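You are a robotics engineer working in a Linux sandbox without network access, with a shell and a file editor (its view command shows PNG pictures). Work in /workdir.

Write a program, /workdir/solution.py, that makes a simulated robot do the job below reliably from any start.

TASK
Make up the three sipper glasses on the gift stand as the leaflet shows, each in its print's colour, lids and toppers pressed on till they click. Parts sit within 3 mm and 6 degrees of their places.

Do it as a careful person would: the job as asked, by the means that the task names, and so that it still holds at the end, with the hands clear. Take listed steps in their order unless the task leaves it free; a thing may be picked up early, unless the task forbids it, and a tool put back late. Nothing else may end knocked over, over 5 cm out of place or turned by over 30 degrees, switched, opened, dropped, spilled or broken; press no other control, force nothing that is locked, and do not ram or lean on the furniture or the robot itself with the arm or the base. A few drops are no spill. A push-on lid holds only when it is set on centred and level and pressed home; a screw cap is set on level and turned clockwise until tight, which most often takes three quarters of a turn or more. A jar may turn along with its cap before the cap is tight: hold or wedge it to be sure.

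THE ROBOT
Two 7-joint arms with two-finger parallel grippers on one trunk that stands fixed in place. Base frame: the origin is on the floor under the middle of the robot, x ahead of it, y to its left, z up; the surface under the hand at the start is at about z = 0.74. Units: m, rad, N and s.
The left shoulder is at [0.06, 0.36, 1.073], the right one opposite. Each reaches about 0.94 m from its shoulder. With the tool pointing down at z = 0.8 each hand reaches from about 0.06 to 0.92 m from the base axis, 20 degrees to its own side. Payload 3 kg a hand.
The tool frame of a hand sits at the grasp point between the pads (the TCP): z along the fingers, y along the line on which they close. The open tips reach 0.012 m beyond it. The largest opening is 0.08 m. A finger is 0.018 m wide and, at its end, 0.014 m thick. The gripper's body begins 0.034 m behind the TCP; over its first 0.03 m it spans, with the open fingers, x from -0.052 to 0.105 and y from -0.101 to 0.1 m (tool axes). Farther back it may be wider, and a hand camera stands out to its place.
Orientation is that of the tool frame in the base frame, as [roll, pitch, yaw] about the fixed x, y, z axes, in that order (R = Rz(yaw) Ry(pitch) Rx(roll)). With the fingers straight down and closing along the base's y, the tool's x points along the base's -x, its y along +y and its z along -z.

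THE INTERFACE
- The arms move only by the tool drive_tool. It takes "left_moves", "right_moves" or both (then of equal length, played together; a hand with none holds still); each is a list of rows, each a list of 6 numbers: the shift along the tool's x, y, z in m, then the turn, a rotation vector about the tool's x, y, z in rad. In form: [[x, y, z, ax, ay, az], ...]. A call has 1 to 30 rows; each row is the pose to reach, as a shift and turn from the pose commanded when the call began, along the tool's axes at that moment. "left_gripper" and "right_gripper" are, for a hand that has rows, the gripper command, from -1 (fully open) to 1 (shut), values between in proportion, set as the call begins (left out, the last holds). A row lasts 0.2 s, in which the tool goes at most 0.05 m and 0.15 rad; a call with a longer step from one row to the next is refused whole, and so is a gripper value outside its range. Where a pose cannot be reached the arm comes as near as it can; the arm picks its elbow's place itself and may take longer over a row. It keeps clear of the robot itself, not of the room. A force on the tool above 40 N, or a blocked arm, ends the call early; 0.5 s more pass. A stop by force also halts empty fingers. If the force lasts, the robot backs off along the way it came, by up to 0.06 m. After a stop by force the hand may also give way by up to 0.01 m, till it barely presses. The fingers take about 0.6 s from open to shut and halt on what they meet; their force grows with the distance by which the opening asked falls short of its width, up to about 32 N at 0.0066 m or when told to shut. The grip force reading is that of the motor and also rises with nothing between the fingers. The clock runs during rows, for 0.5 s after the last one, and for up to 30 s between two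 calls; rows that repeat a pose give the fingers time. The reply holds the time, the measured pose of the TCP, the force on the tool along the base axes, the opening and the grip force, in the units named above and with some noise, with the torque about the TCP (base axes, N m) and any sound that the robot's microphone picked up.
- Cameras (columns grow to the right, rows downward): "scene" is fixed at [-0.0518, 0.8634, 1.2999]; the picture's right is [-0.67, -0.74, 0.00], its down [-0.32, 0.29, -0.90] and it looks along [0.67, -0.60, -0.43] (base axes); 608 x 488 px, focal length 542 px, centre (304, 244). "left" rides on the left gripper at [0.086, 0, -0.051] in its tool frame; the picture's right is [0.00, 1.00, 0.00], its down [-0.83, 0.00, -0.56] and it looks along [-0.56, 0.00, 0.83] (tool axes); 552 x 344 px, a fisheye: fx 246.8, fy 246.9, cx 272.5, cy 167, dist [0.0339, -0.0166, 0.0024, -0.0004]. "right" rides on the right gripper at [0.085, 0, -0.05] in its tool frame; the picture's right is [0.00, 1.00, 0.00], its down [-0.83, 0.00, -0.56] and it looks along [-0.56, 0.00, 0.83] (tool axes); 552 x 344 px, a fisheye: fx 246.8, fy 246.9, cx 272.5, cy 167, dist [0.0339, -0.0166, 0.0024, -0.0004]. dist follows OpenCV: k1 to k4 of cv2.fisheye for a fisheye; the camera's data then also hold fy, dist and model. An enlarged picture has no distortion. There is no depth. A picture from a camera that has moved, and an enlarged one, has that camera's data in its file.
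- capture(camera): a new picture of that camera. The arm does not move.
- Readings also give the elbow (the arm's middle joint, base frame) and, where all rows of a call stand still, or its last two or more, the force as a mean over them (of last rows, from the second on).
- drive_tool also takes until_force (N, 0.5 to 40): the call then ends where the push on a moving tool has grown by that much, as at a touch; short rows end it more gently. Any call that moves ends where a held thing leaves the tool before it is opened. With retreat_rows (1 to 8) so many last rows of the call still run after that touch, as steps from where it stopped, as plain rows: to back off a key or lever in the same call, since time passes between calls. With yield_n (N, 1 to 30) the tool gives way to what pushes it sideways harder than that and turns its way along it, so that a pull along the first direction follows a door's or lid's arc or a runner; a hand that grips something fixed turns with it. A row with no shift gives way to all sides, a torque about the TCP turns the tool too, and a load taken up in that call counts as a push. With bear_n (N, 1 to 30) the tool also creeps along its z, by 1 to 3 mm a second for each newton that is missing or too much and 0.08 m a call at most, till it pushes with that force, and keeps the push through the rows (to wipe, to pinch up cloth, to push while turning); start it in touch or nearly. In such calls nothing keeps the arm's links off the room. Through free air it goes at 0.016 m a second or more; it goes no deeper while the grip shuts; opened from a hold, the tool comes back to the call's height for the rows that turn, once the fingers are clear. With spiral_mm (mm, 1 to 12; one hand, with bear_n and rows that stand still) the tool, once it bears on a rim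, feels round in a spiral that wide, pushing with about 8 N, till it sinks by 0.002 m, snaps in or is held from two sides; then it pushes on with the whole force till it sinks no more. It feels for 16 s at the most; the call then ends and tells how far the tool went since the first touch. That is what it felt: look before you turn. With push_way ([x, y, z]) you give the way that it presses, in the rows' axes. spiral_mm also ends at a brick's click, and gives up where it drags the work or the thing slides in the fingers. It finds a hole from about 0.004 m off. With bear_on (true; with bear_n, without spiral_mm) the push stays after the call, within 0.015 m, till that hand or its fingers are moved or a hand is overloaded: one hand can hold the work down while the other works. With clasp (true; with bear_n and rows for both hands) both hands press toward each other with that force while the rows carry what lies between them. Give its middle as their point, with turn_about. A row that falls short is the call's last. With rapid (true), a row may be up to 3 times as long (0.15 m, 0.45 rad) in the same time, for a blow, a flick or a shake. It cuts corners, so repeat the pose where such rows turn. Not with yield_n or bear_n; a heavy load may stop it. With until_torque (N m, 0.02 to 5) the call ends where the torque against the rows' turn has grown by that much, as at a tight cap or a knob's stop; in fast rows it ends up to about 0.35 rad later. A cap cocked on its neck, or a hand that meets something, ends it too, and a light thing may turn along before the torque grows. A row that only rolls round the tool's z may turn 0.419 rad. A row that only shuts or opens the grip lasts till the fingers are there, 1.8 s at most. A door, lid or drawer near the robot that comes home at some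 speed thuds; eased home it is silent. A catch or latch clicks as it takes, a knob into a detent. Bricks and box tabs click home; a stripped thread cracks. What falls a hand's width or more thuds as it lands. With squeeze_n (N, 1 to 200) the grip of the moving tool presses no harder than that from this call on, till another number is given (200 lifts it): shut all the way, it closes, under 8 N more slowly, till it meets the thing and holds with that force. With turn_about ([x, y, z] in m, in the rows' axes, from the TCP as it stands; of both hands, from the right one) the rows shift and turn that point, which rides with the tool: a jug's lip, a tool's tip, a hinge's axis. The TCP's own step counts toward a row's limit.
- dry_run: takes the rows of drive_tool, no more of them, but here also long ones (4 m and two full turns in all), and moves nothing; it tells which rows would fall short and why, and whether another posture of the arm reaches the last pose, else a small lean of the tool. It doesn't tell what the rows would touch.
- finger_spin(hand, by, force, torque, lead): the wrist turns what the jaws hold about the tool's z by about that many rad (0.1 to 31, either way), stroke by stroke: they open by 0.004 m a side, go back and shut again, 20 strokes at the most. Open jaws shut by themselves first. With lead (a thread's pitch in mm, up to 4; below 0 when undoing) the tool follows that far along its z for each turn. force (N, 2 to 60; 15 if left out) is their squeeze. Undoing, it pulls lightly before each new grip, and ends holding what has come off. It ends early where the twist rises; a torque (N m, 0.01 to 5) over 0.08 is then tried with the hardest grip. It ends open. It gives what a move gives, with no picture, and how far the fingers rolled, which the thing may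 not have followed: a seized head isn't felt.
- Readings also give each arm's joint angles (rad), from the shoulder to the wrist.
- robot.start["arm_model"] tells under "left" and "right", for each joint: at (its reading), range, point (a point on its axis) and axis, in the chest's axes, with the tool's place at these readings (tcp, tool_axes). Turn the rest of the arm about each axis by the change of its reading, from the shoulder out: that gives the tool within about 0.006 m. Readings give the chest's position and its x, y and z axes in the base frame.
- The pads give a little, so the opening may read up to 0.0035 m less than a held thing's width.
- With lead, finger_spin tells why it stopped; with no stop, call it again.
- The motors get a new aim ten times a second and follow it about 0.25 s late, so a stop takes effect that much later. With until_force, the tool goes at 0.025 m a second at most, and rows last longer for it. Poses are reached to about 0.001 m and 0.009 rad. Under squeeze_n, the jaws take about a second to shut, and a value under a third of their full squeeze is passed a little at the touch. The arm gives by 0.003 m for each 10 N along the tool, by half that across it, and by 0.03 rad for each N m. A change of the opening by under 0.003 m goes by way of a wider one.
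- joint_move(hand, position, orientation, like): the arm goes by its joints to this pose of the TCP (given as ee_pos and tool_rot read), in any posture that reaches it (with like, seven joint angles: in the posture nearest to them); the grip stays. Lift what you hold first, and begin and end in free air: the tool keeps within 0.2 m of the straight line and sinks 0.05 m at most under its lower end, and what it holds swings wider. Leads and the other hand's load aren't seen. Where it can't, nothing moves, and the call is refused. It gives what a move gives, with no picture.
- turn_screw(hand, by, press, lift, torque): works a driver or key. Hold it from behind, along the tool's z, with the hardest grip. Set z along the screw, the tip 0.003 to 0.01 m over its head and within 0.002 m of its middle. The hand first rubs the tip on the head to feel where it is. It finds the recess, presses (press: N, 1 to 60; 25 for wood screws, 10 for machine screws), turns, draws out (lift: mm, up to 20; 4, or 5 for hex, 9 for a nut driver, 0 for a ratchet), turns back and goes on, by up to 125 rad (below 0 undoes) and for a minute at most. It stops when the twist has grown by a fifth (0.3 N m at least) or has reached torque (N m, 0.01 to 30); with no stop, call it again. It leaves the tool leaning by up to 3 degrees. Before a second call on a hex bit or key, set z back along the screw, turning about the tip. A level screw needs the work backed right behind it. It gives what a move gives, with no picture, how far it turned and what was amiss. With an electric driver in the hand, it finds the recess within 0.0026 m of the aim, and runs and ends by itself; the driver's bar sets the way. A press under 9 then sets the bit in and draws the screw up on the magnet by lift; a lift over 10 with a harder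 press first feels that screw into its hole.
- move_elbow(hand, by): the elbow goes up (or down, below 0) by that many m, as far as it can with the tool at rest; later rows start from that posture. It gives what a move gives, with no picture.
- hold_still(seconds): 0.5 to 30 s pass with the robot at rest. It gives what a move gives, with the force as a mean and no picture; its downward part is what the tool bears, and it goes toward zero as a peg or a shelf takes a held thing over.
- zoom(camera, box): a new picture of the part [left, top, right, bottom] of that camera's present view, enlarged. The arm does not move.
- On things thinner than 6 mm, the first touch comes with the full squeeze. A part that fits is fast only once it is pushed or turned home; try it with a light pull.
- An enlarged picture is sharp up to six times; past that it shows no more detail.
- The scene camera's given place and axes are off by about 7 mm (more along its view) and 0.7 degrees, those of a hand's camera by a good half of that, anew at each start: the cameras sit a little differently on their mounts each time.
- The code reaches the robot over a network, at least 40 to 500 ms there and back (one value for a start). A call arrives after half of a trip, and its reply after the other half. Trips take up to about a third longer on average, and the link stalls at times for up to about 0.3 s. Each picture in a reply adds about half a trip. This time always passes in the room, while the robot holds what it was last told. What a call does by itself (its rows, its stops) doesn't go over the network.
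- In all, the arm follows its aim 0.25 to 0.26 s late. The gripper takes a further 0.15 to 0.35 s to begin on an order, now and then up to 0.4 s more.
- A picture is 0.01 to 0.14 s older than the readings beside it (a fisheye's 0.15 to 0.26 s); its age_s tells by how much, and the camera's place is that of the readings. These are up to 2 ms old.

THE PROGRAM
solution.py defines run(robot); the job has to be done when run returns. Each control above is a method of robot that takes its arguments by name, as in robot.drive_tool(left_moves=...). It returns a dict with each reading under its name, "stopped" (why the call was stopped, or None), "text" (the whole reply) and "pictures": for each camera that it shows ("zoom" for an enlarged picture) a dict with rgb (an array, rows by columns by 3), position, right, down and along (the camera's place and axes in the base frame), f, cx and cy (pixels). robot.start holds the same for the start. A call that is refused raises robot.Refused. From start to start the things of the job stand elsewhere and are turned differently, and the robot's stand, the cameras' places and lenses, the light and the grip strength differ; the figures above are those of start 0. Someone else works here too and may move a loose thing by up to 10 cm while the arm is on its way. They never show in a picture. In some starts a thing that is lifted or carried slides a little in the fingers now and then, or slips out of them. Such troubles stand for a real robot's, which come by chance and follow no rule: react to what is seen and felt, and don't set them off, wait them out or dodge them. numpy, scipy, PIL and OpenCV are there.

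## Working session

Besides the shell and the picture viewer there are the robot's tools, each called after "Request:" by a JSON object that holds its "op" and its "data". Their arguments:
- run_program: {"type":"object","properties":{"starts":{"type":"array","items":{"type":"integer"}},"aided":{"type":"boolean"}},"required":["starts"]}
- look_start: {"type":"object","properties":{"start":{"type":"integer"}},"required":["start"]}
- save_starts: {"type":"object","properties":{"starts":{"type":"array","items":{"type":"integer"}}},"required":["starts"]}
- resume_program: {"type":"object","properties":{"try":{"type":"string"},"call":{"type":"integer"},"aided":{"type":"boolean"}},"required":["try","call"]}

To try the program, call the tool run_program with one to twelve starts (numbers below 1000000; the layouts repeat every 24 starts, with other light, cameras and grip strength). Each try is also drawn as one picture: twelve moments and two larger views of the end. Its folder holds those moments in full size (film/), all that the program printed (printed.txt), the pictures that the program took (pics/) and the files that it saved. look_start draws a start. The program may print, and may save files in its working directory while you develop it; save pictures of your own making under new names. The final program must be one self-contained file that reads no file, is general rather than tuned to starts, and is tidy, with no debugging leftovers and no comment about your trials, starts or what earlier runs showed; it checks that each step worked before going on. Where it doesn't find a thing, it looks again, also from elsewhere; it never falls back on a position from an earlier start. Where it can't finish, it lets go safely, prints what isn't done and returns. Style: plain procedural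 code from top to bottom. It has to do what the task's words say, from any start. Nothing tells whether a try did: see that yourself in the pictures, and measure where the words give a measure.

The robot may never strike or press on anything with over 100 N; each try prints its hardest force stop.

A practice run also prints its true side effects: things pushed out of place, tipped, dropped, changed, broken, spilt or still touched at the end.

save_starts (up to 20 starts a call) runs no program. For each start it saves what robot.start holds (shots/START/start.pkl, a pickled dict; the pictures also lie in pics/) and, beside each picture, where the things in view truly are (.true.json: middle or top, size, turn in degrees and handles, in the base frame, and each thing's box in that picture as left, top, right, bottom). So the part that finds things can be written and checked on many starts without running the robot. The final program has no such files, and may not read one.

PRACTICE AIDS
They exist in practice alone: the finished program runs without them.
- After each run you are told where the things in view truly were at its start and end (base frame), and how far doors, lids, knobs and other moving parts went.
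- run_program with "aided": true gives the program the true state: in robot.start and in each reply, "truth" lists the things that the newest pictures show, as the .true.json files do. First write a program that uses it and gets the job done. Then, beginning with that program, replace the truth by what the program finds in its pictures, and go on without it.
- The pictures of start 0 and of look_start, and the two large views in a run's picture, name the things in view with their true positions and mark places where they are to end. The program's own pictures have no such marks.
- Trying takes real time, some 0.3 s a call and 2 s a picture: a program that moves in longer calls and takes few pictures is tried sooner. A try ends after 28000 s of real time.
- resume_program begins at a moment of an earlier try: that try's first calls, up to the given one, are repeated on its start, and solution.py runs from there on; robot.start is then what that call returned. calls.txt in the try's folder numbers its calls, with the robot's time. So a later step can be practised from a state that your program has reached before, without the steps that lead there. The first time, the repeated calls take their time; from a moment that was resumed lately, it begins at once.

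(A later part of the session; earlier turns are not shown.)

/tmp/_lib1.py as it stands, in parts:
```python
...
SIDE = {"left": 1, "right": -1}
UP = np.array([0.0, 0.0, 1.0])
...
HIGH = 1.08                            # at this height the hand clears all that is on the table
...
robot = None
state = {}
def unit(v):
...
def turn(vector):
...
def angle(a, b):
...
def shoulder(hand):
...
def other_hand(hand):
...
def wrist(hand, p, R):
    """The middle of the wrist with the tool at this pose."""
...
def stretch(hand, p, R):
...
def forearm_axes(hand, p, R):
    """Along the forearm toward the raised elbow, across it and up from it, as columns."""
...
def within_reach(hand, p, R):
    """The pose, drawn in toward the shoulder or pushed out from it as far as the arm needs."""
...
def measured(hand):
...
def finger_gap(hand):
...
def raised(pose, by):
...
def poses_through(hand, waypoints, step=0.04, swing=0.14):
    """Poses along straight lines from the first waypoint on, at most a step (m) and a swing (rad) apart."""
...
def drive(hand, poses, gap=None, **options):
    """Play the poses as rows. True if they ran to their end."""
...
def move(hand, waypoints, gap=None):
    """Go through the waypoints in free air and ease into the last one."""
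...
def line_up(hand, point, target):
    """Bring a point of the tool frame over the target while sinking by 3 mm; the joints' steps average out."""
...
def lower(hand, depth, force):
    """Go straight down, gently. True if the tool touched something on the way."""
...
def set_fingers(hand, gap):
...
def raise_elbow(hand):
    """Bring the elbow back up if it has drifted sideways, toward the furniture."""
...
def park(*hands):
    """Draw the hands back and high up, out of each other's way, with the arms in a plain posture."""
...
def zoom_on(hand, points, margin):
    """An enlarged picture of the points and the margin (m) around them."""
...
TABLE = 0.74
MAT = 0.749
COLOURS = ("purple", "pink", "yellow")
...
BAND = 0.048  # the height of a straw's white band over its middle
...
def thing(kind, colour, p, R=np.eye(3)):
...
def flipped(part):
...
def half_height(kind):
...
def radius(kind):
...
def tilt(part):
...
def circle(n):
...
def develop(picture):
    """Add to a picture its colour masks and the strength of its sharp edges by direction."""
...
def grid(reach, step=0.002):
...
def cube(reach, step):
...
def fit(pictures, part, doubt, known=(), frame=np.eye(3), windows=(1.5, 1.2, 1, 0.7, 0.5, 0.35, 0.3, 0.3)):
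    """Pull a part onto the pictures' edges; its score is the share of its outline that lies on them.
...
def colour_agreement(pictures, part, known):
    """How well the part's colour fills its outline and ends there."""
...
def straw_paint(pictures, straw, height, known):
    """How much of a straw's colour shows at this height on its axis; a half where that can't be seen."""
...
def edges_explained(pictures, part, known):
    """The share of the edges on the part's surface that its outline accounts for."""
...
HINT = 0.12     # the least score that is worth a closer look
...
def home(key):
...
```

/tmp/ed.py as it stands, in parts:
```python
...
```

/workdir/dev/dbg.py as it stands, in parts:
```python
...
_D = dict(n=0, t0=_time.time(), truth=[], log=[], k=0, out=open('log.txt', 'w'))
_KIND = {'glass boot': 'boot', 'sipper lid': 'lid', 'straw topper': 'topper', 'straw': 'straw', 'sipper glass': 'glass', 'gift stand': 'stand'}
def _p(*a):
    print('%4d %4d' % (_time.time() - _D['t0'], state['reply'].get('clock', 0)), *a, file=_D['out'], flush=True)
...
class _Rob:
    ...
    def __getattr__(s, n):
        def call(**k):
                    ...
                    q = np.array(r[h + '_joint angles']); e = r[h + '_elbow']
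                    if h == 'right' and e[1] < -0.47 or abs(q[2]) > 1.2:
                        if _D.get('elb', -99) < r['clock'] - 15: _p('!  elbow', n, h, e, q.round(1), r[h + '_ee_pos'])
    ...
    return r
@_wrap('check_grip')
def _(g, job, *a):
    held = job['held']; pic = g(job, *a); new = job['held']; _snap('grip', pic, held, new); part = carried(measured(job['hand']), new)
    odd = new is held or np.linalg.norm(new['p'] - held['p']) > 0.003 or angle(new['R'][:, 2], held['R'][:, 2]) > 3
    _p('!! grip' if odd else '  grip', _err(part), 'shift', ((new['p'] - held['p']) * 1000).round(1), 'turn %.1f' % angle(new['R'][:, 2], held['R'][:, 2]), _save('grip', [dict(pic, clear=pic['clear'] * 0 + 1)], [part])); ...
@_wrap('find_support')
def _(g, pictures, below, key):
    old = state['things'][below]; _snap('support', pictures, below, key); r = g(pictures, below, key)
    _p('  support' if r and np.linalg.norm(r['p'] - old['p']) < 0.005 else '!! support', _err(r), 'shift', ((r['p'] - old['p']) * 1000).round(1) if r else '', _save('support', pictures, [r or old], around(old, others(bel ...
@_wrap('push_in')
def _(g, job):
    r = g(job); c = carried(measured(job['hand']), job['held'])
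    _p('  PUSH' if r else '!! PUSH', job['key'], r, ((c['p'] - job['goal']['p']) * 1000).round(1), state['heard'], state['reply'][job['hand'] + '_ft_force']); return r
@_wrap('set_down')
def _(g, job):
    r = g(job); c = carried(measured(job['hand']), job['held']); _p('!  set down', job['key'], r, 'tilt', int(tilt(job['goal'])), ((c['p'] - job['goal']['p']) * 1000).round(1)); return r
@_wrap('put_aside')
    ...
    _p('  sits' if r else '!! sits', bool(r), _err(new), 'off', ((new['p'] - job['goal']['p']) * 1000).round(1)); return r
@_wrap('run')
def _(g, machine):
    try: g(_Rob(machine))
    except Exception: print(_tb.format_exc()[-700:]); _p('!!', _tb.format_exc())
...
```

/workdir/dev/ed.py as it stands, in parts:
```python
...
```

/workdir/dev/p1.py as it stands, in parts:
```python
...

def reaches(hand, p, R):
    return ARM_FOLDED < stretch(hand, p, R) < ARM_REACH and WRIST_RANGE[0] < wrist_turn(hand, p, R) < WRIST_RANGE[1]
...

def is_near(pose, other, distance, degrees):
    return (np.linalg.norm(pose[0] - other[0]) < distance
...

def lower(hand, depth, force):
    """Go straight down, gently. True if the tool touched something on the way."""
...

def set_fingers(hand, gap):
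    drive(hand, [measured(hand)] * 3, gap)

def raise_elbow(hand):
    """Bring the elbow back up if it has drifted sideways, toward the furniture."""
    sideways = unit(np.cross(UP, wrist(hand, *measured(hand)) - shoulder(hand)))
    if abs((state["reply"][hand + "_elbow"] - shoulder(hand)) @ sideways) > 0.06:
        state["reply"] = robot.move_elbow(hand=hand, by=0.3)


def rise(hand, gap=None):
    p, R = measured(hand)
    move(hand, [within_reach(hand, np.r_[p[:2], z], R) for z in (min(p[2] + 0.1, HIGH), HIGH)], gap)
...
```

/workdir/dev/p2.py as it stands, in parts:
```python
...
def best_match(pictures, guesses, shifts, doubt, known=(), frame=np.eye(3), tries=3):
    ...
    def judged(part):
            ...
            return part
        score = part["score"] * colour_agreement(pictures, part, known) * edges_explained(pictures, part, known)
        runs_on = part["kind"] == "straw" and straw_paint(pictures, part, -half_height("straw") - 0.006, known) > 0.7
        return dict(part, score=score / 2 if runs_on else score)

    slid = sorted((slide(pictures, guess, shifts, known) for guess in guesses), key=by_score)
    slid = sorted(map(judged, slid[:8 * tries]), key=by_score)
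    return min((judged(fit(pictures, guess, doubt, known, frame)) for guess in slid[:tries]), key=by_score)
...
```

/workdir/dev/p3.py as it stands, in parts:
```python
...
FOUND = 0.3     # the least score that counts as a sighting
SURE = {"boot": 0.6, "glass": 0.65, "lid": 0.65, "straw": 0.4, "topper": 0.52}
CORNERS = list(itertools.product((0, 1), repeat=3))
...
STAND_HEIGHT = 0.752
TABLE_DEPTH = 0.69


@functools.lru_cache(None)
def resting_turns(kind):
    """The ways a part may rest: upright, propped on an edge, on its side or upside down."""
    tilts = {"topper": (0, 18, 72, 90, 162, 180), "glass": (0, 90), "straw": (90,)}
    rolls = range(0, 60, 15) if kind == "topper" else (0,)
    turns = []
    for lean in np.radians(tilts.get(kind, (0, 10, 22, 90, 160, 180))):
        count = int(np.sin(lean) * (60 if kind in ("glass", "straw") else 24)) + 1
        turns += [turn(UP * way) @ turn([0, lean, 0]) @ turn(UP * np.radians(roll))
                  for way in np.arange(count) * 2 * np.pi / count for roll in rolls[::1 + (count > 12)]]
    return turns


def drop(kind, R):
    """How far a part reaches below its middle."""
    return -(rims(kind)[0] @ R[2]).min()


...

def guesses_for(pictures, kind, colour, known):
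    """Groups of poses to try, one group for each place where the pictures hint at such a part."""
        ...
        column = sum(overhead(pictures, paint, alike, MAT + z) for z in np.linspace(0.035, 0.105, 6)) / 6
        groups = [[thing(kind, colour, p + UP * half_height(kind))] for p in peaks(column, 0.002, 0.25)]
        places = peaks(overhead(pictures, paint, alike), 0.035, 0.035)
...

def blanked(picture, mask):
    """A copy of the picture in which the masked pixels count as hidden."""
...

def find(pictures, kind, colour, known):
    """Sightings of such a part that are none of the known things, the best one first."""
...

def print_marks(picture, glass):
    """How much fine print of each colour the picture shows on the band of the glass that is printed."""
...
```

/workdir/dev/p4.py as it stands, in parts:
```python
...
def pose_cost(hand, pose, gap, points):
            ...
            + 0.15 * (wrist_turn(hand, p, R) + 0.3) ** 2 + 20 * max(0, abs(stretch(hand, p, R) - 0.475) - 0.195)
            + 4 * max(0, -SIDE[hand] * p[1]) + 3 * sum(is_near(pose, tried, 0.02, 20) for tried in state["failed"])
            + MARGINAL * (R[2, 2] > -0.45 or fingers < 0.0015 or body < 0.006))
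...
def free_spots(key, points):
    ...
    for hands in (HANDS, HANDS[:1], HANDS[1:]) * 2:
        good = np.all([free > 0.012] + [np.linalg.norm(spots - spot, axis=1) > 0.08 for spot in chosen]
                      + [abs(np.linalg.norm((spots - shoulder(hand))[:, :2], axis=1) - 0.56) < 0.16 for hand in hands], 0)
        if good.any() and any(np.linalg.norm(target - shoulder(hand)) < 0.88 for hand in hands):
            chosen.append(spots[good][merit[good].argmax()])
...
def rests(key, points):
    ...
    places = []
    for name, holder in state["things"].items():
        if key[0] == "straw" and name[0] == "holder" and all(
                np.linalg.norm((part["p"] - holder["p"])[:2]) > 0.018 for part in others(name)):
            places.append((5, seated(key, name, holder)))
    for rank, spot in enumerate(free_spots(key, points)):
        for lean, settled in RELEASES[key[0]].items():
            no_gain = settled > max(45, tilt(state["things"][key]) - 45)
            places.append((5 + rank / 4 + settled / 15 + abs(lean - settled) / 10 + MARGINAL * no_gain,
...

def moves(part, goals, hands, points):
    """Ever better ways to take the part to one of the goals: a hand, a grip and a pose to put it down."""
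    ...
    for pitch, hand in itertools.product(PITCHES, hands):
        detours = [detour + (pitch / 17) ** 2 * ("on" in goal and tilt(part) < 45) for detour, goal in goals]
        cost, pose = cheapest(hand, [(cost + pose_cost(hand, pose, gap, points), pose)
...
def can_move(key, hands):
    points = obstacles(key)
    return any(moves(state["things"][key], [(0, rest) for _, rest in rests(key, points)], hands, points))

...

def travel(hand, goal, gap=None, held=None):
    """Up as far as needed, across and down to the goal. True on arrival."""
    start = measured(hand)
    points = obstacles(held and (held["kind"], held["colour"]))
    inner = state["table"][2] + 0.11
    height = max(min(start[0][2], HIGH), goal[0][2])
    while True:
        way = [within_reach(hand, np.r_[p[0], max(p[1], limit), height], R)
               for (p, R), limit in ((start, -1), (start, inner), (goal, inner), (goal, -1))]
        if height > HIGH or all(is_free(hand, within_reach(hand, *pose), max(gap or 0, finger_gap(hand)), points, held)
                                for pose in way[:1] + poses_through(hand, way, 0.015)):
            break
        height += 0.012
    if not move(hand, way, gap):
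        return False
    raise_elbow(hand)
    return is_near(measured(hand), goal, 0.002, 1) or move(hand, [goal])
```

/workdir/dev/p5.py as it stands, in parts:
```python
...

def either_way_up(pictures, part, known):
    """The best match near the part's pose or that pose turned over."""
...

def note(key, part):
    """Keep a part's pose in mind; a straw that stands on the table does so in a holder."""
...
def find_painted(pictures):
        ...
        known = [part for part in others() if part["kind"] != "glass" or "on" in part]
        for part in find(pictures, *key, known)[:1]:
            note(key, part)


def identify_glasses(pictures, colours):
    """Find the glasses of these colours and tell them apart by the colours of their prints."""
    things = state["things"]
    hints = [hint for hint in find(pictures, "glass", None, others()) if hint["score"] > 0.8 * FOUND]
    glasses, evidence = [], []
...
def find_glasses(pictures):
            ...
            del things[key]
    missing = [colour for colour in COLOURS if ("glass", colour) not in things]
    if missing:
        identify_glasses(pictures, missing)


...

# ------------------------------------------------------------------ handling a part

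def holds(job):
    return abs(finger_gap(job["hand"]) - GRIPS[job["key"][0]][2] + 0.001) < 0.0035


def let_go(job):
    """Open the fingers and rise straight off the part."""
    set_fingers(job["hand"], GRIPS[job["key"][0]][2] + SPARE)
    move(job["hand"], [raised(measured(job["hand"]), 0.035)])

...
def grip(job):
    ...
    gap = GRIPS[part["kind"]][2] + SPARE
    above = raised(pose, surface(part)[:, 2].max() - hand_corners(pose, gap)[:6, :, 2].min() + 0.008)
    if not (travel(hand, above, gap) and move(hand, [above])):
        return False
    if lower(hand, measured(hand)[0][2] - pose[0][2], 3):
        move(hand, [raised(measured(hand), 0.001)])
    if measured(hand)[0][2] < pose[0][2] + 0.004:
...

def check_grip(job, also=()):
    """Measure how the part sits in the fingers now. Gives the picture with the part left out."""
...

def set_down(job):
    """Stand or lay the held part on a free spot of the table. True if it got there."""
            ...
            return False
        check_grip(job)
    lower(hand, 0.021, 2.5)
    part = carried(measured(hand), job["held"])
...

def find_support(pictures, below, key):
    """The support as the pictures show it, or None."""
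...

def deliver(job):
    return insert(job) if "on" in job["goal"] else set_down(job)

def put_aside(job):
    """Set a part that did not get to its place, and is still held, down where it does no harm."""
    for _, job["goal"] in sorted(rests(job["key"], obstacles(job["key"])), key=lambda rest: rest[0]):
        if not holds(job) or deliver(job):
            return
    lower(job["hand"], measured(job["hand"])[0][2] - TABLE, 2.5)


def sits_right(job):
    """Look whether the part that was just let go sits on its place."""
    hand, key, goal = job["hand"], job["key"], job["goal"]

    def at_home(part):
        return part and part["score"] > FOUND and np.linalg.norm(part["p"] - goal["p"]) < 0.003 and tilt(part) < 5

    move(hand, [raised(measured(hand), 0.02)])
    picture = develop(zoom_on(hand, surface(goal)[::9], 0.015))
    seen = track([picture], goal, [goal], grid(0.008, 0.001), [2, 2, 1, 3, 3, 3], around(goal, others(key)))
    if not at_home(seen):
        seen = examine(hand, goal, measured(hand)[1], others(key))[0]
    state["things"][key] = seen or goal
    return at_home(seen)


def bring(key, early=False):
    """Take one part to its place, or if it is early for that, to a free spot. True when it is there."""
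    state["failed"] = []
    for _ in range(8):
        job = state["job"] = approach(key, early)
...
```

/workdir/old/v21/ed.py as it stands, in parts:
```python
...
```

```bash
cd /workdir && cat > /tmp/e.py <<'E'
from ed import *
# straw score
sub('p2','''        score = part["score"] * colour_agreement(pictures, part, known) * edges_explained(pictures, part, known)
        runs_on = part["kind"] == "straw" and straw_paint(pictures, part, -half_height("straw") - 0.006, known) > 0.7
        return dict(part, score=score / 2 if runs_on else score)
''','''        score = part["score"] * colour_agreement(pictures, part, known)
        if part["kind"] != "straw":
            return dict(part, score=score * edges_explained(pictures, part, known))
        runs_on = straw_paint(pictures, part, -half_height("straw") - 0.006, known) > 0.7
        return dict(part, score=score / 2 if runs_on else score)
''')
sub('p3','"straw": 0.4,','"straw": 0.52,')
# finger plane
sub('p1','''def is_near(pose''','''def backed(pose, by):
    """The pose, raised along the steepest line that runs between the fingers."""
    closing = pose[1][:, 1]
    return pose[0] + by * (UP - closing[2] * closing) / (1 - closing[2] ** 2), pose[1]


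def is_near(pose''')
repl('p1','def lower(hand','def set_fingers','''def lower(hand, depth, force, way=raised):
    """Go down in a straight line, gently. True if the tool touched something on the way."""
    start = measured(hand)
    return not drive(hand, poses_through(hand, [start, way(start, -depth)], max(0.0015, depth / 27)), until_force=force)


''')
repl('p1','def raise_elbow','def rise','''def raise_elbow(hand):
    """Bring the elbow back up if it has drifted sideways. True if it is then clear of the furniture."""
    sideways = unit(np.cross(UP, wrist(hand, *measured(hand)) - shoulder(hand)))
    if abs((state["reply"][hand + "_elbow"] - shoulder(hand)) @ sideways) > 0.06:
        state["reply"] = robot.move_elbow(hand=hand, by=0.3)
    return state["reply"][hand + "_elbow"][1] > -0.44


''')
sub('p1','''def reaches(hand''','''def wrist_twist(hand, p, R):
    """How far (rad) the forearm has to roll; with a nearly straight wrist the elbow swings out instead."""
    _, sideways, outward = R[:, 2] @ forearm_axes(hand, p, R)
    return np.arctan2(abs(sideways), max(-outward, 0) + 0.15)


def reaches(hand''')
sub('p4','''            + 4 * max(0, -SIDE[hand] * p[1]) + 3 * sum''','''            + 4 * max(0, wrist_twist(hand, p, R) - 0.5) + 4 * max(0, -SIDE[hand] * p[1])
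            + 3 * sum''')
# travel
repl('p4','def travel(hand',None,'''def travel(hand, goal, gap=None, held=None):
    """Go to the goal over all that is in the way; a held part stays low, so that it can't fall far. True on arrival."""
    start = measured(hand)
    points = obstacles(held and (held["kind"], held["colour"]))
    inner, height = state["table"][2] + 0.11, min(start[0][2], HIGH)
    least = (min if held else max)(height, goal[0][2])
    corners = [(np.r_[p[0], max(p[1], limit), least], R)
               for (p, R), limit in ((start, -1), (start, inner), (goal, inner), (goal, -1))]
    way, heights = corners[:1] + poses_through(hand, corners, 0.03), []
    for pose in way:
        pose = within_reach(hand, *raised(pose, max(0, height - least)))
        heights.append(lifted(hand, pose, max(gap or 0, finger_gap(hand)), points, held)[0][2])
        height = heights[-1] - 0.03
    apart = abs(np.arange(len(way))[:, None] - np.arange(len(way)))
    heights = (heights - 0.03 * np.maximum(apart - 1, 0)).max(1)
    way = [within_reach(hand, *raised(pose, height - least)) for pose, height in zip(way, heights)]
    return (move(hand, way, gap) and raise_elbow(hand)
            and (is_near(measured(hand), goal, 0.002, 1) or move(hand, [goal])))
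''')
# rests / planning
repl('p4','''    for name, holder in state["things"].items():
        if key[0] == "straw"''','''    for rank, spot in enumerate(free_spots''','''    for name, holder in state["things"].items():
        if key[0] == "straw" and name[0] == "holder":
            users = [other for other, part in state["things"].items()
                     if other != name and np.linalg.norm((part["p"] - holder["p"])[:2]) < 0.018]
            if users in ([], [key]):
                places.append((5 + MARGINAL * len(users), seated(key, name, holder)))
''')
sub('p4','''def moves(part, goals''','''def aiming_cost(part, pitch):
    """What it costs to line a part up with its seat when it is held at this pitch."""
    if part["kind"] == "glass" and tilt(part) > 45:
        return 0
    return (pitch / 13) ** 2 + MARGINAL * (part["kind"] == "straw" and pitch > 35)


def moves(part, goals''')
sub('p4','''detour + (pitch / 17) ** 2 * ("on" in goal and tilt(part) < 45) for''','''detour + aiming_cost(part, pitch) * ("on" in goal) for''')
sub('p4','''    return any(moves(state["things"][key], [(0, rest) for _, rest in rests(key, points)], hands, points))''',
'''    goals = [(0, rest) for _, rest in rests(key, points)] + [(0, home(key))]
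    return any(moves(state["things"][key], goals, hands, points))''')
# p5
sub('p5','''    move(job["hand"], [raised(measured(job["hand"]), 0.035)])''','''    move(job["hand"], [backed(measured(job["hand"]), 0.035)])''')
sub('p5','''    above = raised(pose, surface(part)''','''    above = backed(pose, surface(part)''')
sub('p5','''    if lower(hand, measured(hand)[0][2] - pose[0][2], 3):
        move(hand, [raised(measured(hand), 0.001)])''','''    if lower(hand, measured(hand)[0][2] - pose[0][2], 3, backed):
        move(hand, [backed(measured(hand), 0.001)])''')
repl('p5','def check_grip','def set_down','''def look_at_held(job, also=()):
    part = carried(measured(job["hand"]), job["held"])
    return develop(zoom_on(job["hand"], np.vstack([surface(part)[::9], *also]), 0.008))


def check_grip(job, picture):
    """Measure how the part sits in the fingers now."""
    held, pose = job["held"], picture["pose"]
    part = carried(pose, held)
    rolls = np.radians([0, -20, 20] if held["kind"] == "topper" else [0])
    swings = np.radians(np.arange(-24, 25, 2 if held["kind"] in ("straw", "glass") else 6))
    guesses = [carried((pose[0], pose[1] @ turn([0, swing, 0])), dict(held, R=held["R"] @ turn(UP * roll)))
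               for swing in swings for roll in rolls]
    shifts = grid(0.008, 0.001)[:, [0, 2, 1]] * [held["kind"] != "straw", 1, 1]
    doubt = [0.4 if held["kind"] == "straw" else 1.5, 0.7, 2, 1.5, 3, 6]
    alike = [other for other in others(job["key"]) if other["colour"] == held["colour"] and other["kind"] != "glass"]
    part = track([picture], part, guesses, shifts @ pose[1].T, doubt, around(part, alike), pose[1])
    if part["score"] > HINT:
        job["held"] = in_hand(pose, part)


''')
sub('p5','''        check_grip(job)
    lower''','''        check_grip(job, look_at_held(job))
    lower''')
repl('p5','def find_support','def deliver','''def find_support(job, pictures):
    """Measure the support in pictures that also show the held part, and set the goal on it. True if it shows."""
    key, below = job["key"], job["goal"]["on"]
    pictures = [blanked(picture, cover(picture, surface(carried(picture["pose"], job["held"])), 0.001))
                for picture in pictures]
    support = state["things"][below]
    doubt = [3, 3, 2, 0.2, 0.2, 1] if below == STAND else [3, 3, 2, 1, 1, 0.1]
    support = track(pictures, support, [support], cube(0.008, 0.001), doubt, around(support, others(below, key)))
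    if support["score"] > 0.8 * FOUND:
        state["things"][below] = support
        job["goal"] = seated(key, below, support)
    return support["score"] > 0.8 * FOUND


def push_in(job, nudge):
    """Lower the held part into its seat, and press a lid or topper till it clicks. True if it got there."""
    hand, held, goal = job["hand"], job["held"], job["goal"]

    def short():
        return carried(measured(hand), held)["p"][2] - goal["p"][2]

    state["heard"] = ""
    line_up(hand, held["p"] - half_height(held["kind"]) * held["R"][:, 2],
            goal["mouth"] + nudge * np.cross(measured(hand)[1][:, 1], UP))
    touched = lower(hand, short() + 0.006, 3)
    if held["kind"] not in CLICKING:
        return touched and abs(short()) < 0.0035
    if "snap" not in state["heard"] and short() < DEPTHS[goal["on"][0]] - 0.002:
        lower(hand, short() + 0.008, 15)
    return "snap" in state["heard"]


def hover(job, beside):
    """Hold the part just over its seat, or beside that, and take a picture of both. None if that fails."""
    hand, held, points = job["hand"], job["held"], obstacles(job["key"])
    pose = best_put(hand, held, job["goal"], points)[1]
    if pose is None:
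        return None
    p, R = raised(pose, DEPTHS[job["goal"]["on"][0]] + 0.006)
    now = measured(hand)
    if np.linalg.norm((p - now[0])[:2]) < 0.02:
        move(hand, [raised(now, max(0, p[2] - now[0][2]))])
    if beside:
        views = [lifted(hand, (p + R @ [-0.03, side, 0], R), finger_gap(hand), points, held) for side in (0.04, -0.04)]
        p, R = within_reach(hand, *min(views, key=lambda view: view[0][2] + stretch(hand, *view) / 10))
    arrived = move(hand, [(p, R)]) if is_near(measured(hand), (p, R), 0.02, 9) else travel(hand, (p, R), held=held)
    return look_at_held(job, [job["goal"]["mouth"] + 0.03 * circle(8)]) if arrived and holds(job) else None


def insert(job):
    """Line the held part up over its support by eye and push it in. True if it went all the way."""
    pictures = []
    for nudge in TRIES:
        picture = hover(job, beside=nudge is None)
        if picture is None:
            return False
        pictures = [picture] if nudge is None else [pictures[0], picture]
        # A straw's tip does not show well against the lid of its own colour.
        if nudge is None or job["key"][0] != "straw":
            check_grip(job, picture)
        if not find_support(job, pictures):
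            return False
        if nudge is not None and tilt(carried(measured(job["hand"]), job["held"])) < 2 and push_in(job, nudge / 1000):
            state["things"][job["key"]] = job["goal"]
            return holds(job)
    return False


''')
sub('p5','''# ------------------------------------------------------------------ handling a part

''','''# ------------------------------------------------------------------ handling a part

CLICKING = ("lid", "topper")
# None is a look from beside the seat; a number is a push that many mm off along the camera's line of sight.
TRIES = (None, 0, 0, 1, -1, None, 0, 2, -2, None, 0, 3, -3, 1.5, -1.5)


''')
repl('p5','def put_aside','def bring','''def put_aside(job):
    """Set a part that did not get to its place, and is still held, down on a free spot or where it was."""
    part = state["things"][job["key"]]
    places = [rest for _, rest in sorted(rests(job["key"], obstacles(job["key"])), key=lambda rest: rest[0])]
    for job["goal"] in places + [dict(thing(*job["key"], part["p"], part["R"]), yaw_step=15, settled=tilt(part))]:
        if not holds(job) or deliver(job):
            return
    lower(job["hand"], measured(job["hand"])[0][2] - TABLE, 2.5)


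def sits_right(job):
    """Look whether the part that was just let go sits on its place. One that has clicked on is not pulled off."""
    hand, key, goal = job["hand"], job["key"], job["goal"]
    distance, degrees = (0.015, 30) if key[0] in CLICKING else (0.004, 5)

    def at_home(part):
        return part and part["score"] > FOUND and np.linalg.norm(part["p"] - goal["p"]) < distance and tilt(part) < degrees

    move(hand, [raised(measured(hand), 0.02)])
    picture = develop(zoom_on(hand, surface(goal)[::9], 0.015))
    seen = track([picture], goal, [goal], grid(0.008, 0.001), [2, 2, 1, 3, 3, 3], around(goal, others(key)))
    if not at_home(seen):
        seen = examine(hand, goal, measured(hand)[1], others(key))[0]
    state["things"][key] = seen or goal
    return at_home(seen or dict(goal, score=key[0] in CLICKING))


''')
sub('p5','for _ in range(8):','for _ in range(3 if early else 8):')
# dbg
repl('dbg',"@_wrap('check_grip')","@_wrap('set_down')",'''@_wrap('check_grip')
def _(g, job, pic):
    held = job['held']; g(job, pic); new = job['held']; _snap('grip', pic, held, new); part = carried(measured(job['hand']), new)
    odd = new is held or np.linalg.norm(new['p'] - held['p']) > 0.003 or angle(new['R'][:, 2], held['R'][:, 2]) > 3
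    _p('!! grip' if odd else '  grip', _err(part), 'shift', ((new['p'] - held['p']) * 1000).round(1), 'turn %.1f' % angle(new['R'][:, 2], held['R'][:, 2]), _save('grip', [pic], [part]))
@_wrap('find_support')
def _(g, job, pictures):
    below = job['goal']['on']; old = state['things'][below]; _snap('support', job, pictures); ok = g(job, pictures); r = state['things'][below] if ok else None
    _p('  support' if r and np.linalg.norm(r['p'] - old['p']) < 0.005 else '!! support', _err(r), 'shift', ((r['p'] - old['p']) * 1000).round(1) if r else '', _save('support', pictures, [r or old], around(old, others(below, job['key'])))); return ok
@_wrap('push_in')
def _(g, job, nudge):
    r = g(job, nudge); c = carried(measured(job['hand']), job['held'])
    _p('  PUSH' if r else '!! PUSH', job['key'], r, nudge * 1000, ((c['p'] - job['goal']['p']) * 1000).round(1), state['heard']); return r
''')
sub('dbg',"e[1] < -0.47","e[1] < -0.43")
sub('dbg','''r = g(job); c = carried(measured(job['hand']), job['held']); _p('!  set down\'''','''t = state['reply']['clock']; r = g(job); c = carried(measured(job['hand']), job['held']); (r or state['reply']['clock'] > t) and _p('!  set down\'''')
E
./py /tmp/e.py && ./mk dbg && python3 dev/lint.py
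```

```text
1812 solution.py
unused {'run'}
unused local park {None}
unused local find_stand {'row'}
long [1084, 1609] lines 1670
```

```bash
cd /workdir && cat > /tmp/e.py <<'E'
from ed import *
sub('p5','''    def at_home(part):
        return part and part["score"] > FOUND and np.linalg.norm(part["p"] - goal["p"]) < distance and tilt(part) < degrees
''','''    def at_home(part):
        return part["score"] > FOUND and np.linalg.norm(part["p"] - goal["p"]) < distance and tilt(part) < degrees
''')
sub('p5','''    return at_home(seen or dict(goal, score=key[0] in CLICKING))''','''    return at_home(seen) if seen else key[0] in CLICKING''')
sub('p4','''        good = np.all([free > 0.012] + [np.linalg.norm(spots - spot, axis=1) > 0.08 for spot in chosen]
                      + [abs(np.linalg.norm((spots - shoulder(hand))[:, :2], axis=1) - 0.56) < 0.16 for hand in hands], 0)
''','''        handy = [abs(np.linalg.norm((spots - shoulder(hand))[:, :2], axis=1) - 0.56) < 0.16 for hand in hands]
        good = np.all([free > 0.012] + [np.linalg.norm(spots - spot, axis=1) > 0.08 for spot in chosen] + handy, 0)
''')
E
./py /tmp/e.py; (./py dev/evdrop.py full 0 1 2 3 4 5 6 7 8 9 10 11 > /tmp/f1.txt 2>&1 &) ; cat > /tmp/t.py <<'E'
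from rp import *
r=Run('021_start10'); g=r.g; globals().update({k:v for k,v in g.items() if k!='state'}); state=g['state']
pics,part,known,res=r.snap('examine',71)
print(part['p'],tilt(part),[ (t['centre'],t['tilt']) for t in pics[0]['truth'] if 'purple straw topper' in t['name']])
print(either_way_up(pics,part,known)['score'])
gs=guesses_for(pics,'topper','purple',known); print([x[0]['p'] for x in gs],[len(views_of(pics,x[0])) for x in gs])
f=find(pics,'topper','purple',known); print([(x['p'],tilt(x),x['score']) for x in f])
for x in f[:1]:
    b=either_way_up(pics,x,known); print(b['p'],tilt(b),b['score'], fit(pics,b,[3,3,3,5,5,5])['score'],colour_agreement(pics,b,[]),edges_explained(pics,b,[]))
E
./py /tmp/t.py; sleep 200; cat /tmp/f1.txt
```

```text
[ 0.6311 -0.0511  0.7614] 72.0 [([0.621, -0.049, 0.76], 61)]
0.15256727343884782
[array([ 0.622 , -0.05  ,  0.7535])] [2]
[(array([ 0.6194, -0.0486,  0.7626]), np.float64(71.30959980969759), np.float64(0.13709977793989175))]
[ 0.6194 -0.0482  0.7621] 67.00277779500678 0.21613114553800716 0.5852771762767954 0.7909156452775775 0.73783416
0 22 s | topper pi t71 r28/-23>-30/29 R19 l-23/0>-13/0
1 17 s | early topper pu ok | topper pi t2 r-12/-18>-17/-19 R0 l-38/0>-20/0
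2 14 s | 
3 18 s | lid ye t1 r-22/0>-13/0 R0 l-13/0>-13/0 | straw ye t0 r-16/0>-14/0 R0h l-18/-9>-22/-10 | topper pi t1 r-72/1>-22/0 R0 l-9/0>0/0
4 16 s | 
5 25 s | glass pu t90 l-4/22>45/9 R90 r41/41>-2/-50 | topper ye t89 r21/39>-3/-29 R19 l-25/0>-26/0
6 24 s | lid pu t1 l17/30>29/29 R0 l-12/0>-20/0
7 17 s | topper pi t4 r-10/-19>7/-19 R0 l0/0>-25/0 | topper ye t1 r-3/0>-22/0 R0 l-3/0>-19/0
8 17 s | early topper ye ok | boot pu t2 l-196/38>81/40 R0 l-15/0>-28/0
9 28 s | glass ye t90 l68/0>35/0 R90 r37/35>-1/-59
```

```bash
cd /workdir && cat /tmp/f1.txt | tail -n 2; cat > /tmp/e.py <<'E'
from ed import *
repl('p3','@functools.lru_cache(None)\ndef resting_turns','def drop(','''@functools.lru_cache(None)
def resting_turns(kind, propped):
    """The ways a part may rest on level ground, or else propped on other things."""
    long = kind in ("glass", "straw")
    tilts = {"topper": (0, 18, 62, 72, 90, 162, 180), "glass": (0, 90), "straw": (90,)}.get(kind, (0, 10, 22, 90, 160, 180))
    if propped:
        tilts = (0, 8, 16) * (kind == "glass") + (76, 83, 90, 97, 104) if long else range(0, 181, 15)
    rolls = range(0, 60, 15) if kind == "topper" else (0,)
    turns = []
    for lean in np.radians(tilts):
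        count = int(np.sin(lean) * (60 if long else 24)) + 1
        turns += [turn(UP * way) @ turn([0, lean, 0]) @ turn(UP * np.radians(roll))
                  for way in np.arange(count) * 2 * np.pi / count for roll in rolls[::1 + (count > 12)]]
    return turns


''')
repl('p3','def guesses_for','def blanked','''def guesses_for(pictures, kind, colour, known, propped):
    """Groups of poses to try, one group for each place where the pictures hint at such a part."""
    def paint(picture):
        return picture["masks"][colour]

    alike = [part for part in known if part["colour"] == colour or part["kind"] == "stand" and not propped]
    groups = []
    if kind == "glass":
        places = peaks(overhead(pictures, edges_on_table, known, MAT + 0.015), 0.014, 0.06)
    elif kind == "straw":
        column = sum(overhead(pictures, paint, alike, MAT + z) for z in np.linspace(0.035, 0.105, 6)) / 6
        groups = [[thing(kind, colour, p + UP * half_height(kind))] for p in peaks(column, 0.002, 0.25)]
        places = peaks(overhead(pictures, paint, alike), 0.035, 0.035)
    else:
        places = peaks(overhead(pictures, paint, alike, MAT + 0.007 + 0.005 * propped), radius(kind) / 2, 0.45)
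    return groups + [[thing(kind, colour, np.r_[p[:2], TABLE + drop(kind, R)], R)
                      for R in resting_turns(kind, propped)] for p in places]


''')
repl('p3','def find(pictures','def print_marks','''def find(pictures, kind, colour, known, propped=False):
    """Sightings of such a part that are none of the known things, the best one first."""
    if kind == "glass":
        known = [part for part in known if part["kind"] != "stand" or not propped]
        pictures = [blanked(picture, ~unexplained(picture, known, 0.003) | (not propped)
                            & ndimage.binary_dilation(picture["masks"]["wood"], iterations=2)) for picture in pictures]
    flat = grid(0.035, 0.0025) if kind == "glass" else grid(0.009 + 0.006 * propped, 0.0015)
    shifts = np.vstack([flat + UP * z for z in np.arange(5 if propped else 3) * (MAT - TABLE) / 2])
    doubt = [4, 4, 1, 1, 1, 1] if kind == "straw" else [4, 4, 2, 6, 6, 6]
    found = []
    for group in guesses_for(pictures, kind, colour, known, propped):
        views = views_of(pictures, group[0])
        if views:
            part = best_match(views, group, shifts, doubt, around(group[0], known))
            found.append(dict(part, score=part["score"] * max(in_view(view, part) for view in views)))
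    return sorted((part for part in found if part["score"] > HINT and on_table(part["p"])), key=by_score)


def find_best(pictures, kind, colour, known):
    """The best sighting of a coloured part, or None. One that was dropped may be propped on the stand."""
    found = find(pictures, kind, colour, known)
    if not found or found[0]["score"] < FOUND:
        found += find(pictures, kind, colour, known, propped=True)
    return min(found, key=by_score, default=None)


''')
sub('p3','p + UP * half_height(kind))] for p in peaks(column','p + UP * (half_height(kind) + (TABLE - MAT) / 2))] for p in peaks(column')
E
./py /tmp/e.py; grep -n "TABLE - MAT) / 2" dev/p3.py; python3 - <<'E'
import re
for l in open('/workdir/runs/021_start7/log.txt'):
    if 'stock' in l: print(l[:100])
E
```

```text
9 28 s | glass ye t90 l68/0>35/0 R90 r37/35>-1/-59
10 25 s | topper pu t179 l-157/-19>-174/50 R110 r-121/-21>-61/29 R19 l5/0>-39/0
218:        groups = [[thing(kind, colour, p + UP * (half_height(kind) + (TABLE - MAT) / 2))] for p in peaks(column, 0.002, 0.25)]
 288  194 stock [ 0.49   1.18  -0.506  0.682] missing [] s-:77 lpu:70/18 lpi:69 lye:67 bpu:66 bpi:62
 650  510 !! stock [ 0.49   1.18  -0.51   0.682] missing [] s-:64 gye:67/90 lpu:71/18 lpi:68 lye:69 
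 762  613 !! stock [ 0.49   1.18  -0.506  0.682] missing [] s-:64 gye:65/90 lpu:69/18 lpi:67 lye:72 
 981  816 !! stock [ 0.49   1.18  -0.51   0.682] missing [] s-:64 lpi:69 lye:60 spu:52 spi:48 sye:47
1399 1052 !! stock [ 0.49   1.18  -0.51   0.682] missing [('straw', 'purple')] s-:64 spi:52 sye:46 t
1492 1110 !! stock [ 0.49   1.18  -0.506  0.682] missing [('straw', 'purple')] s-:64 spi:51 sye:45 t
1587 1168 !! stock [ 0.486  1.176 -0.478  0.678] missing [('straw', 'purple')] s-:64 spi:60 sye:45 t
1690 1226 !! stock [ 0.49   1.18  -0.506  0.682] missing [('straw', 'purple')] s-:64 spi:45 sye:46 t
```

```bash
cd /workdir && cat > /tmp/e.py <<'E'
from ed import *
sub('p3','p + UP * (half_height(kind) + (TABLE - MAT) / 2))] for p in peaks(column','np.r_[p[:2], TABLE + half_height(kind)])] for p in peaks(column')
sub('p3','''    tilts = {"topper": (0, 18, 62, 72, 90, 162, 180), "glass": (0, 90), "straw": (90,)}.get(kind, (0, 10, 22, 90, 160, 180))
    if propped:
        tilts = (0, 8, 16) * (kind == "glass") + (76, 83, 90, 97, 104) if long else range(0, 181, 15)
    rolls = range(0, 60, 15) if kind == "topper" else (0,)
    turns = []
    for lean in np.radians(tilts):
''','''    rolls = range(0, 60, 15) if kind == "topper" else (0,)
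    turns = []
    for lean in np.radians(PROPPED_TILTS.get(kind, range(0, 181, 15)) if propped else RESTING_TILTS[kind]):
''')
sub('p3','''TABLE_DEPTH = 0.69
''','''TABLE_DEPTH = 0.69
RESTING_TILTS = {"boot": (0, 10, 22, 90, 160, 180), "glass": (0, 90), "lid": (0, 10, 22, 90, 160, 180),
                 "straw": (90,), "topper": (0, 18, 62, 72, 90, 162, 180)}
PROPPED_TILTS = {"glass": (0, 8, 16, 76, 83, 90, 97, 104), "straw": (76, 83, 90, 97, 104)}
''')
sub('p3','''        known = [part for part in known if part["kind"] != "stand" or not propped]
        pictures = [blanked(picture, ~unexplained(picture, known, 0.003) | (not propped)
                            & ndimage.binary_dilation(picture["masks"]["wood"], iterations=2)) for picture in pictures]
''','''        pictures = [picture if propped else blanked(picture, ~unexplained(picture, known, 0.003)
                    | ndimage.binary_dilation(picture["masks"]["wood"], iterations=2)) for picture in pictures]
''')
repl('p5','def either_way_up','def note(','''def either_way_up(pictures, part, known, steps=(0,)):
    """The best match near the part's pose or that pose turned over, its rim swung by so many steps each way."""
    kind, known = part["kind"], around(part, known)
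    rolls = np.radians(range(0, 60, 10) if kind == "topper" else [0])
    swings = np.multiply(steps, 0.0025 / max(radius(kind), half_height(kind)))
    turns = [turn([a, b, 0]) @ turn(UP * roll) for a in swings for b in swings for roll in rolls]
    matches = [best_match(pictures, [dict(guess, R=guess["R"] @ R) for R in turns],
                          cube(0.006, 0.0015), [3, 3, 3, 5, 5, 5], known) for guess in (part, flipped(part))]
    # A glass's base passes for its mouth far more easily than its mouth for its base.
    best = max(matches, key=lambda match: match["score"] * (1 - 0.06 * match["R"][2, 2] * (kind == "glass")))
    if kind == "straw" and straw_paint(pictures, best, BAND, known) > straw_paint(pictures, best, -BAND, known):
        return flipped(best)
    return best


def examine(hand, part, R, known):
    """Look at a part from two sides. Gives it as measured (or None) and the pictures."""
    park(other_hand(hand))
    kind, doubt = part["kind"], [3, 3, 3, 5, 5, 5]
    if kind == "glass" and abs(part["R"][2, 2]) < 0.7:
        views = [end_views(hand, part, way) for way in (1, -1)]
    else:
        views = [near_views(hand, part, R, distance, side) for distance, side in ((0.11, 0.07), (0.07, 0))]
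    pictures = [look_at(hand, part, poses) for poses in views]
    best = either_way_up(pictures, part, known)
    if best["score"] < SURE[kind]:
        nearby = [other for other in find(pictures, kind, part["colour"], known)
                  if kind != "glass" or np.linalg.norm(other["p"] - part["p"]) < 0.02]
        best = min([best] + [either_way_up(pictures, other, known, range(-2, 3)) for other in [best] + nearby[:1]],
                   key=by_score)
    best = dict(fit(pictures, best, doubt, around(best, known)), score=best["score"])
    still = fit(pictures[-1:], best, [0.5] * 6, around(best, known))["score"] > FOUND
    return (best if best["score"] > FOUND and still else None), pictures


''')
sub('p5','''        for part in find(pictures, *key, known)[:1]:
            note(key, part)
''','''        if part := find_best(pictures, *key, known):
            note(key, part)
''')
sub('p5','''def identify_glasses(pictures, colours):''','''def identify_glasses(pictures, colours, propped):''')
sub('p5','''find(pictures, "glass", None, others()) if''','''find(pictures, "glass", None, others(), propped) if''')
sub('p5','''    missing = [colour for colour in COLOURS if ("glass", colour) not in things]
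    if missing:
        identify_glasses(pictures, missing)
''','''    for propped in (False, True):
        if missing := [colour for colour in COLOURS if ("glass", colour) not in things]:
            identify_glasses(pictures, missing, propped)
''')
E
./py /tmp/e.py;  cat > /tmp/t.py <<'E'
from rp import *
r=Run('021_start10'); g=r.g; globals().update({k:v for k,v in g.items() if k!='state'}); state=g['state']
pics,part,known,res=r.snap('examine',71)
f=find(pics,'topper','purple',known); t0=time.time()
for x in f[:1]:
    b=either_way_up(pics,x,known,range(-2,3)); print(b['p'],tilt(b),b['score'],time.time()-t0)
def tr(pics,key):
    return [(t['centre'],t['tilt']) for p in pics for t in p['truth'] if t['name'].startswith(key[1]) and t['name'].endswith(key[0])][:1]
for name,idx,keys in (('021_start7',(-1,-4),[('straw','purple')]),('021_start8',(-1,-6),[('straw','purple')]),('021_start10',(-1,),[('topper','yellow')])):
  r=Run(name,g)
  for i in idx:
    pics,=r.use(r.snaps('stock')[i])
    for key in keys:
        known=[p for k,p in state['things'].items() if k!=key]
        for pr in (False,True):
            t0=time.time(); f=find(pics,*key,known,pr); print(name,i,key,pr,[(x['p'].round(3),int(tilt(x)),round(x['score'],2)) for x in f],tr(pics,key),int(time.time()-t0))
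E
./py /tmp/t.py
```

```text
[ 0.62   -0.0479  0.7611] 61.38844127039001 0.4813466237164123 3.6171813011169434
021_start7 -1 ('straw', 'purple') False [] [([0.86, 0.225, 0.756], 90)] 0
021_start7 -1 ('straw', 'purple') True [(array([0.841, 0.228, 0.761]), 69, np.float64(0.4)), (array([0.808, 0.25 , 0.811]), 2, np.float64(0.3)), (array([0.796, 0.245, 0.821]), 1, np.float64(0.16))] [([0.86, 0.225, 0.756], 90)] 3
021_start7 -4 ('straw', 'purple') False [] [([0.86, 0.225, 0.756], 90)] 0
021_start7 -4 ('straw', 'purple') True [(array([0.839, 0.224, 0.763]), 72, np.float64(0.37))] [([0.86, 0.225, 0.756], 90)] 2
021_start8 -1 ('straw', 'purple') False [(array([0.77 , 0.452, 0.752]), 90, np.float64(0.58))] [([0.77, 0.451, 0.753], 90)] 0
021_start8 -1 ('straw', 'purple') True [(array([0.77 , 0.452, 0.753]), 90, np.float64(0.57))] [([0.77, 0.451, 0.753], 90)] 3
021_start8 -6 ('straw', 'purple') False [(array([0.855, 0.372, 0.751]), 84, np.float64(0.51))] [([0.856, 0.371, 0.75], 84)] 1
021_start8 -6 ('straw', 'purple') True [(array([0.855, 0.372, 0.751]), 84, np.float64(0.53))] [([0.856, 0.371, 0.75], 84)] 4
021_start10 -1 ('topper', 'yellow') False [] [([0.635, 0.091, 0.009], 180)] 0
021_start10 -1 ('topper', 'yellow') True [] [([0.635, 0.091, 0.009], 180)] 0
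```

```bash
cd /workdir && cat > /tmp/e.py <<'E'
from ed import *
sub('p3','''        pictures = [picture if propped else blanked(picture, ~unexplained(picture, known, 0.003)
                    | ndimage.binary_dilation(picture["masks"]["wood"], iterations=2)) for picture in pictures]
''','''        hiding = [part for part in known if part["kind"] != "stand" or not propped]
        wood = [ndimage.binary_dilation(picture["masks"]["wood"], iterations=2) for picture in pictures]
        pictures = [blanked(picture, ~unexplained(picture, hiding, 0.003) | rims & (not propped))
                    for picture, rims in zip(pictures, wood)]
'''.replace('rims','mask'))
sub('dbg',"@_wrap('run')",'''@_wrap('travel')
def _(g, hand, goal, gap=None, held=None):
    key = held and (held['kind'], held['colour'])
    if key in _D['drops'] and np.linalg.norm(goal[0] - measured(hand)[0]) > 0.08: _D['cut'] = _D['drops'].pop(key)
    return g(hand, goal, gap, held)
@_wrap('drive')
def _(g, hand, poses, gap=None, **k):
    if 'cut' not in _D: return g(hand, poses, gap, **k)
    f = _D.pop('cut'); n = max(1, int(f * len(poses)) - 2); g(hand, poses[:n]); g(hand, (poses[n:] + poses[-1:] * 3)[:3], finger_gap(hand) + 0.02)
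    _p('!! FORCED DROP', _D['key'], f, poses[n - 1][0].round(3)); move(hand, [raised(measured(hand), 0.03)]); set_fingers(hand, 0); return False
@_wrap('run')''')
sub('dbg',"    try: g(_Rob(machine))","""    st = [t['centre'] for t in machine.start.get('truth', []) if t['name'] == 'gift stand']
    lay = min(_STANDS, key=lambda k: np.linalg.norm(np.subtract(_STANDS[k], st[0][:2]))) if st else None
    _D['drops'] = {(dict(b='boot', g='glass', l='lid', s='straw', t='topper')[w[0]], COLOURS[int(w[1])]): float(w[2:]) for w in _DROPS.get(lay, '').split()}
    print('layout', lay, __import__('os').getcwd(), _D['drops'], file=_D['out'])
    try: g(_Rob(machine))""")
import json,glob
S={}
for k in range(12):
    for f in glob.glob(f'/workdir/shots/{k}/**/*.true.json',recursive=True):
        d=json.load(open(f)); d=d if isinstance(d,list) else d.get('things',d)
        for t in d:
            if t['name']=='gift stand': S[k]=t['centre'][:2]
print(S)
sub('dbg',"def _p(*a):","_STANDS = %r\n_DROPS = {}\ndef _p(*a):"%S)
E
./py /tmp/e.py; cat > drops <<'E'
#!/bin/bash
# ./drops "{1:'b0.5 g1.3'}"  sets the forced drops of the dbg build (kind, colour index, share of the way)
sed -i "s|^_DROPS = .*|_DROPS = $1|" /workdir/dev/dbg.py
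E
chmod +x drops; ./drops "{1:'b0.5 b1.98 g0.4 g1.95 l0.5 l1.95', 3:'s0.5 t0.5 t1.85 t2.99'}"; ./mk dbg; python3 dev/lint.py; cat /tmp/f1.txt | tail -n 1; nohup sh -c 'for i in $(seq 12); do sleep 60; top -b -n 1 | head -n 16; done' > /tmp/top.txt 2>&1 &
```

```text
{0: [0.61, 0.184], 1: [0.705, 0.213], 2: [0.716, 0.192], 3: [0.785, 0.153], 4: [0.614, 0.17], 5: [0.4, 0.213], 6: [0.622, 0.183], 7: [0.817, 0.185], 8: [0.723, 0.165], 9: [0.616, 0.085], 10: [0.599, 0.18], 11: [0.511, 0.202]}
1844 solution.py
unused {'run'}
unused local park {None}
unused local find_stand {'row'}
long [] lines 1686
11 23 s | 
```

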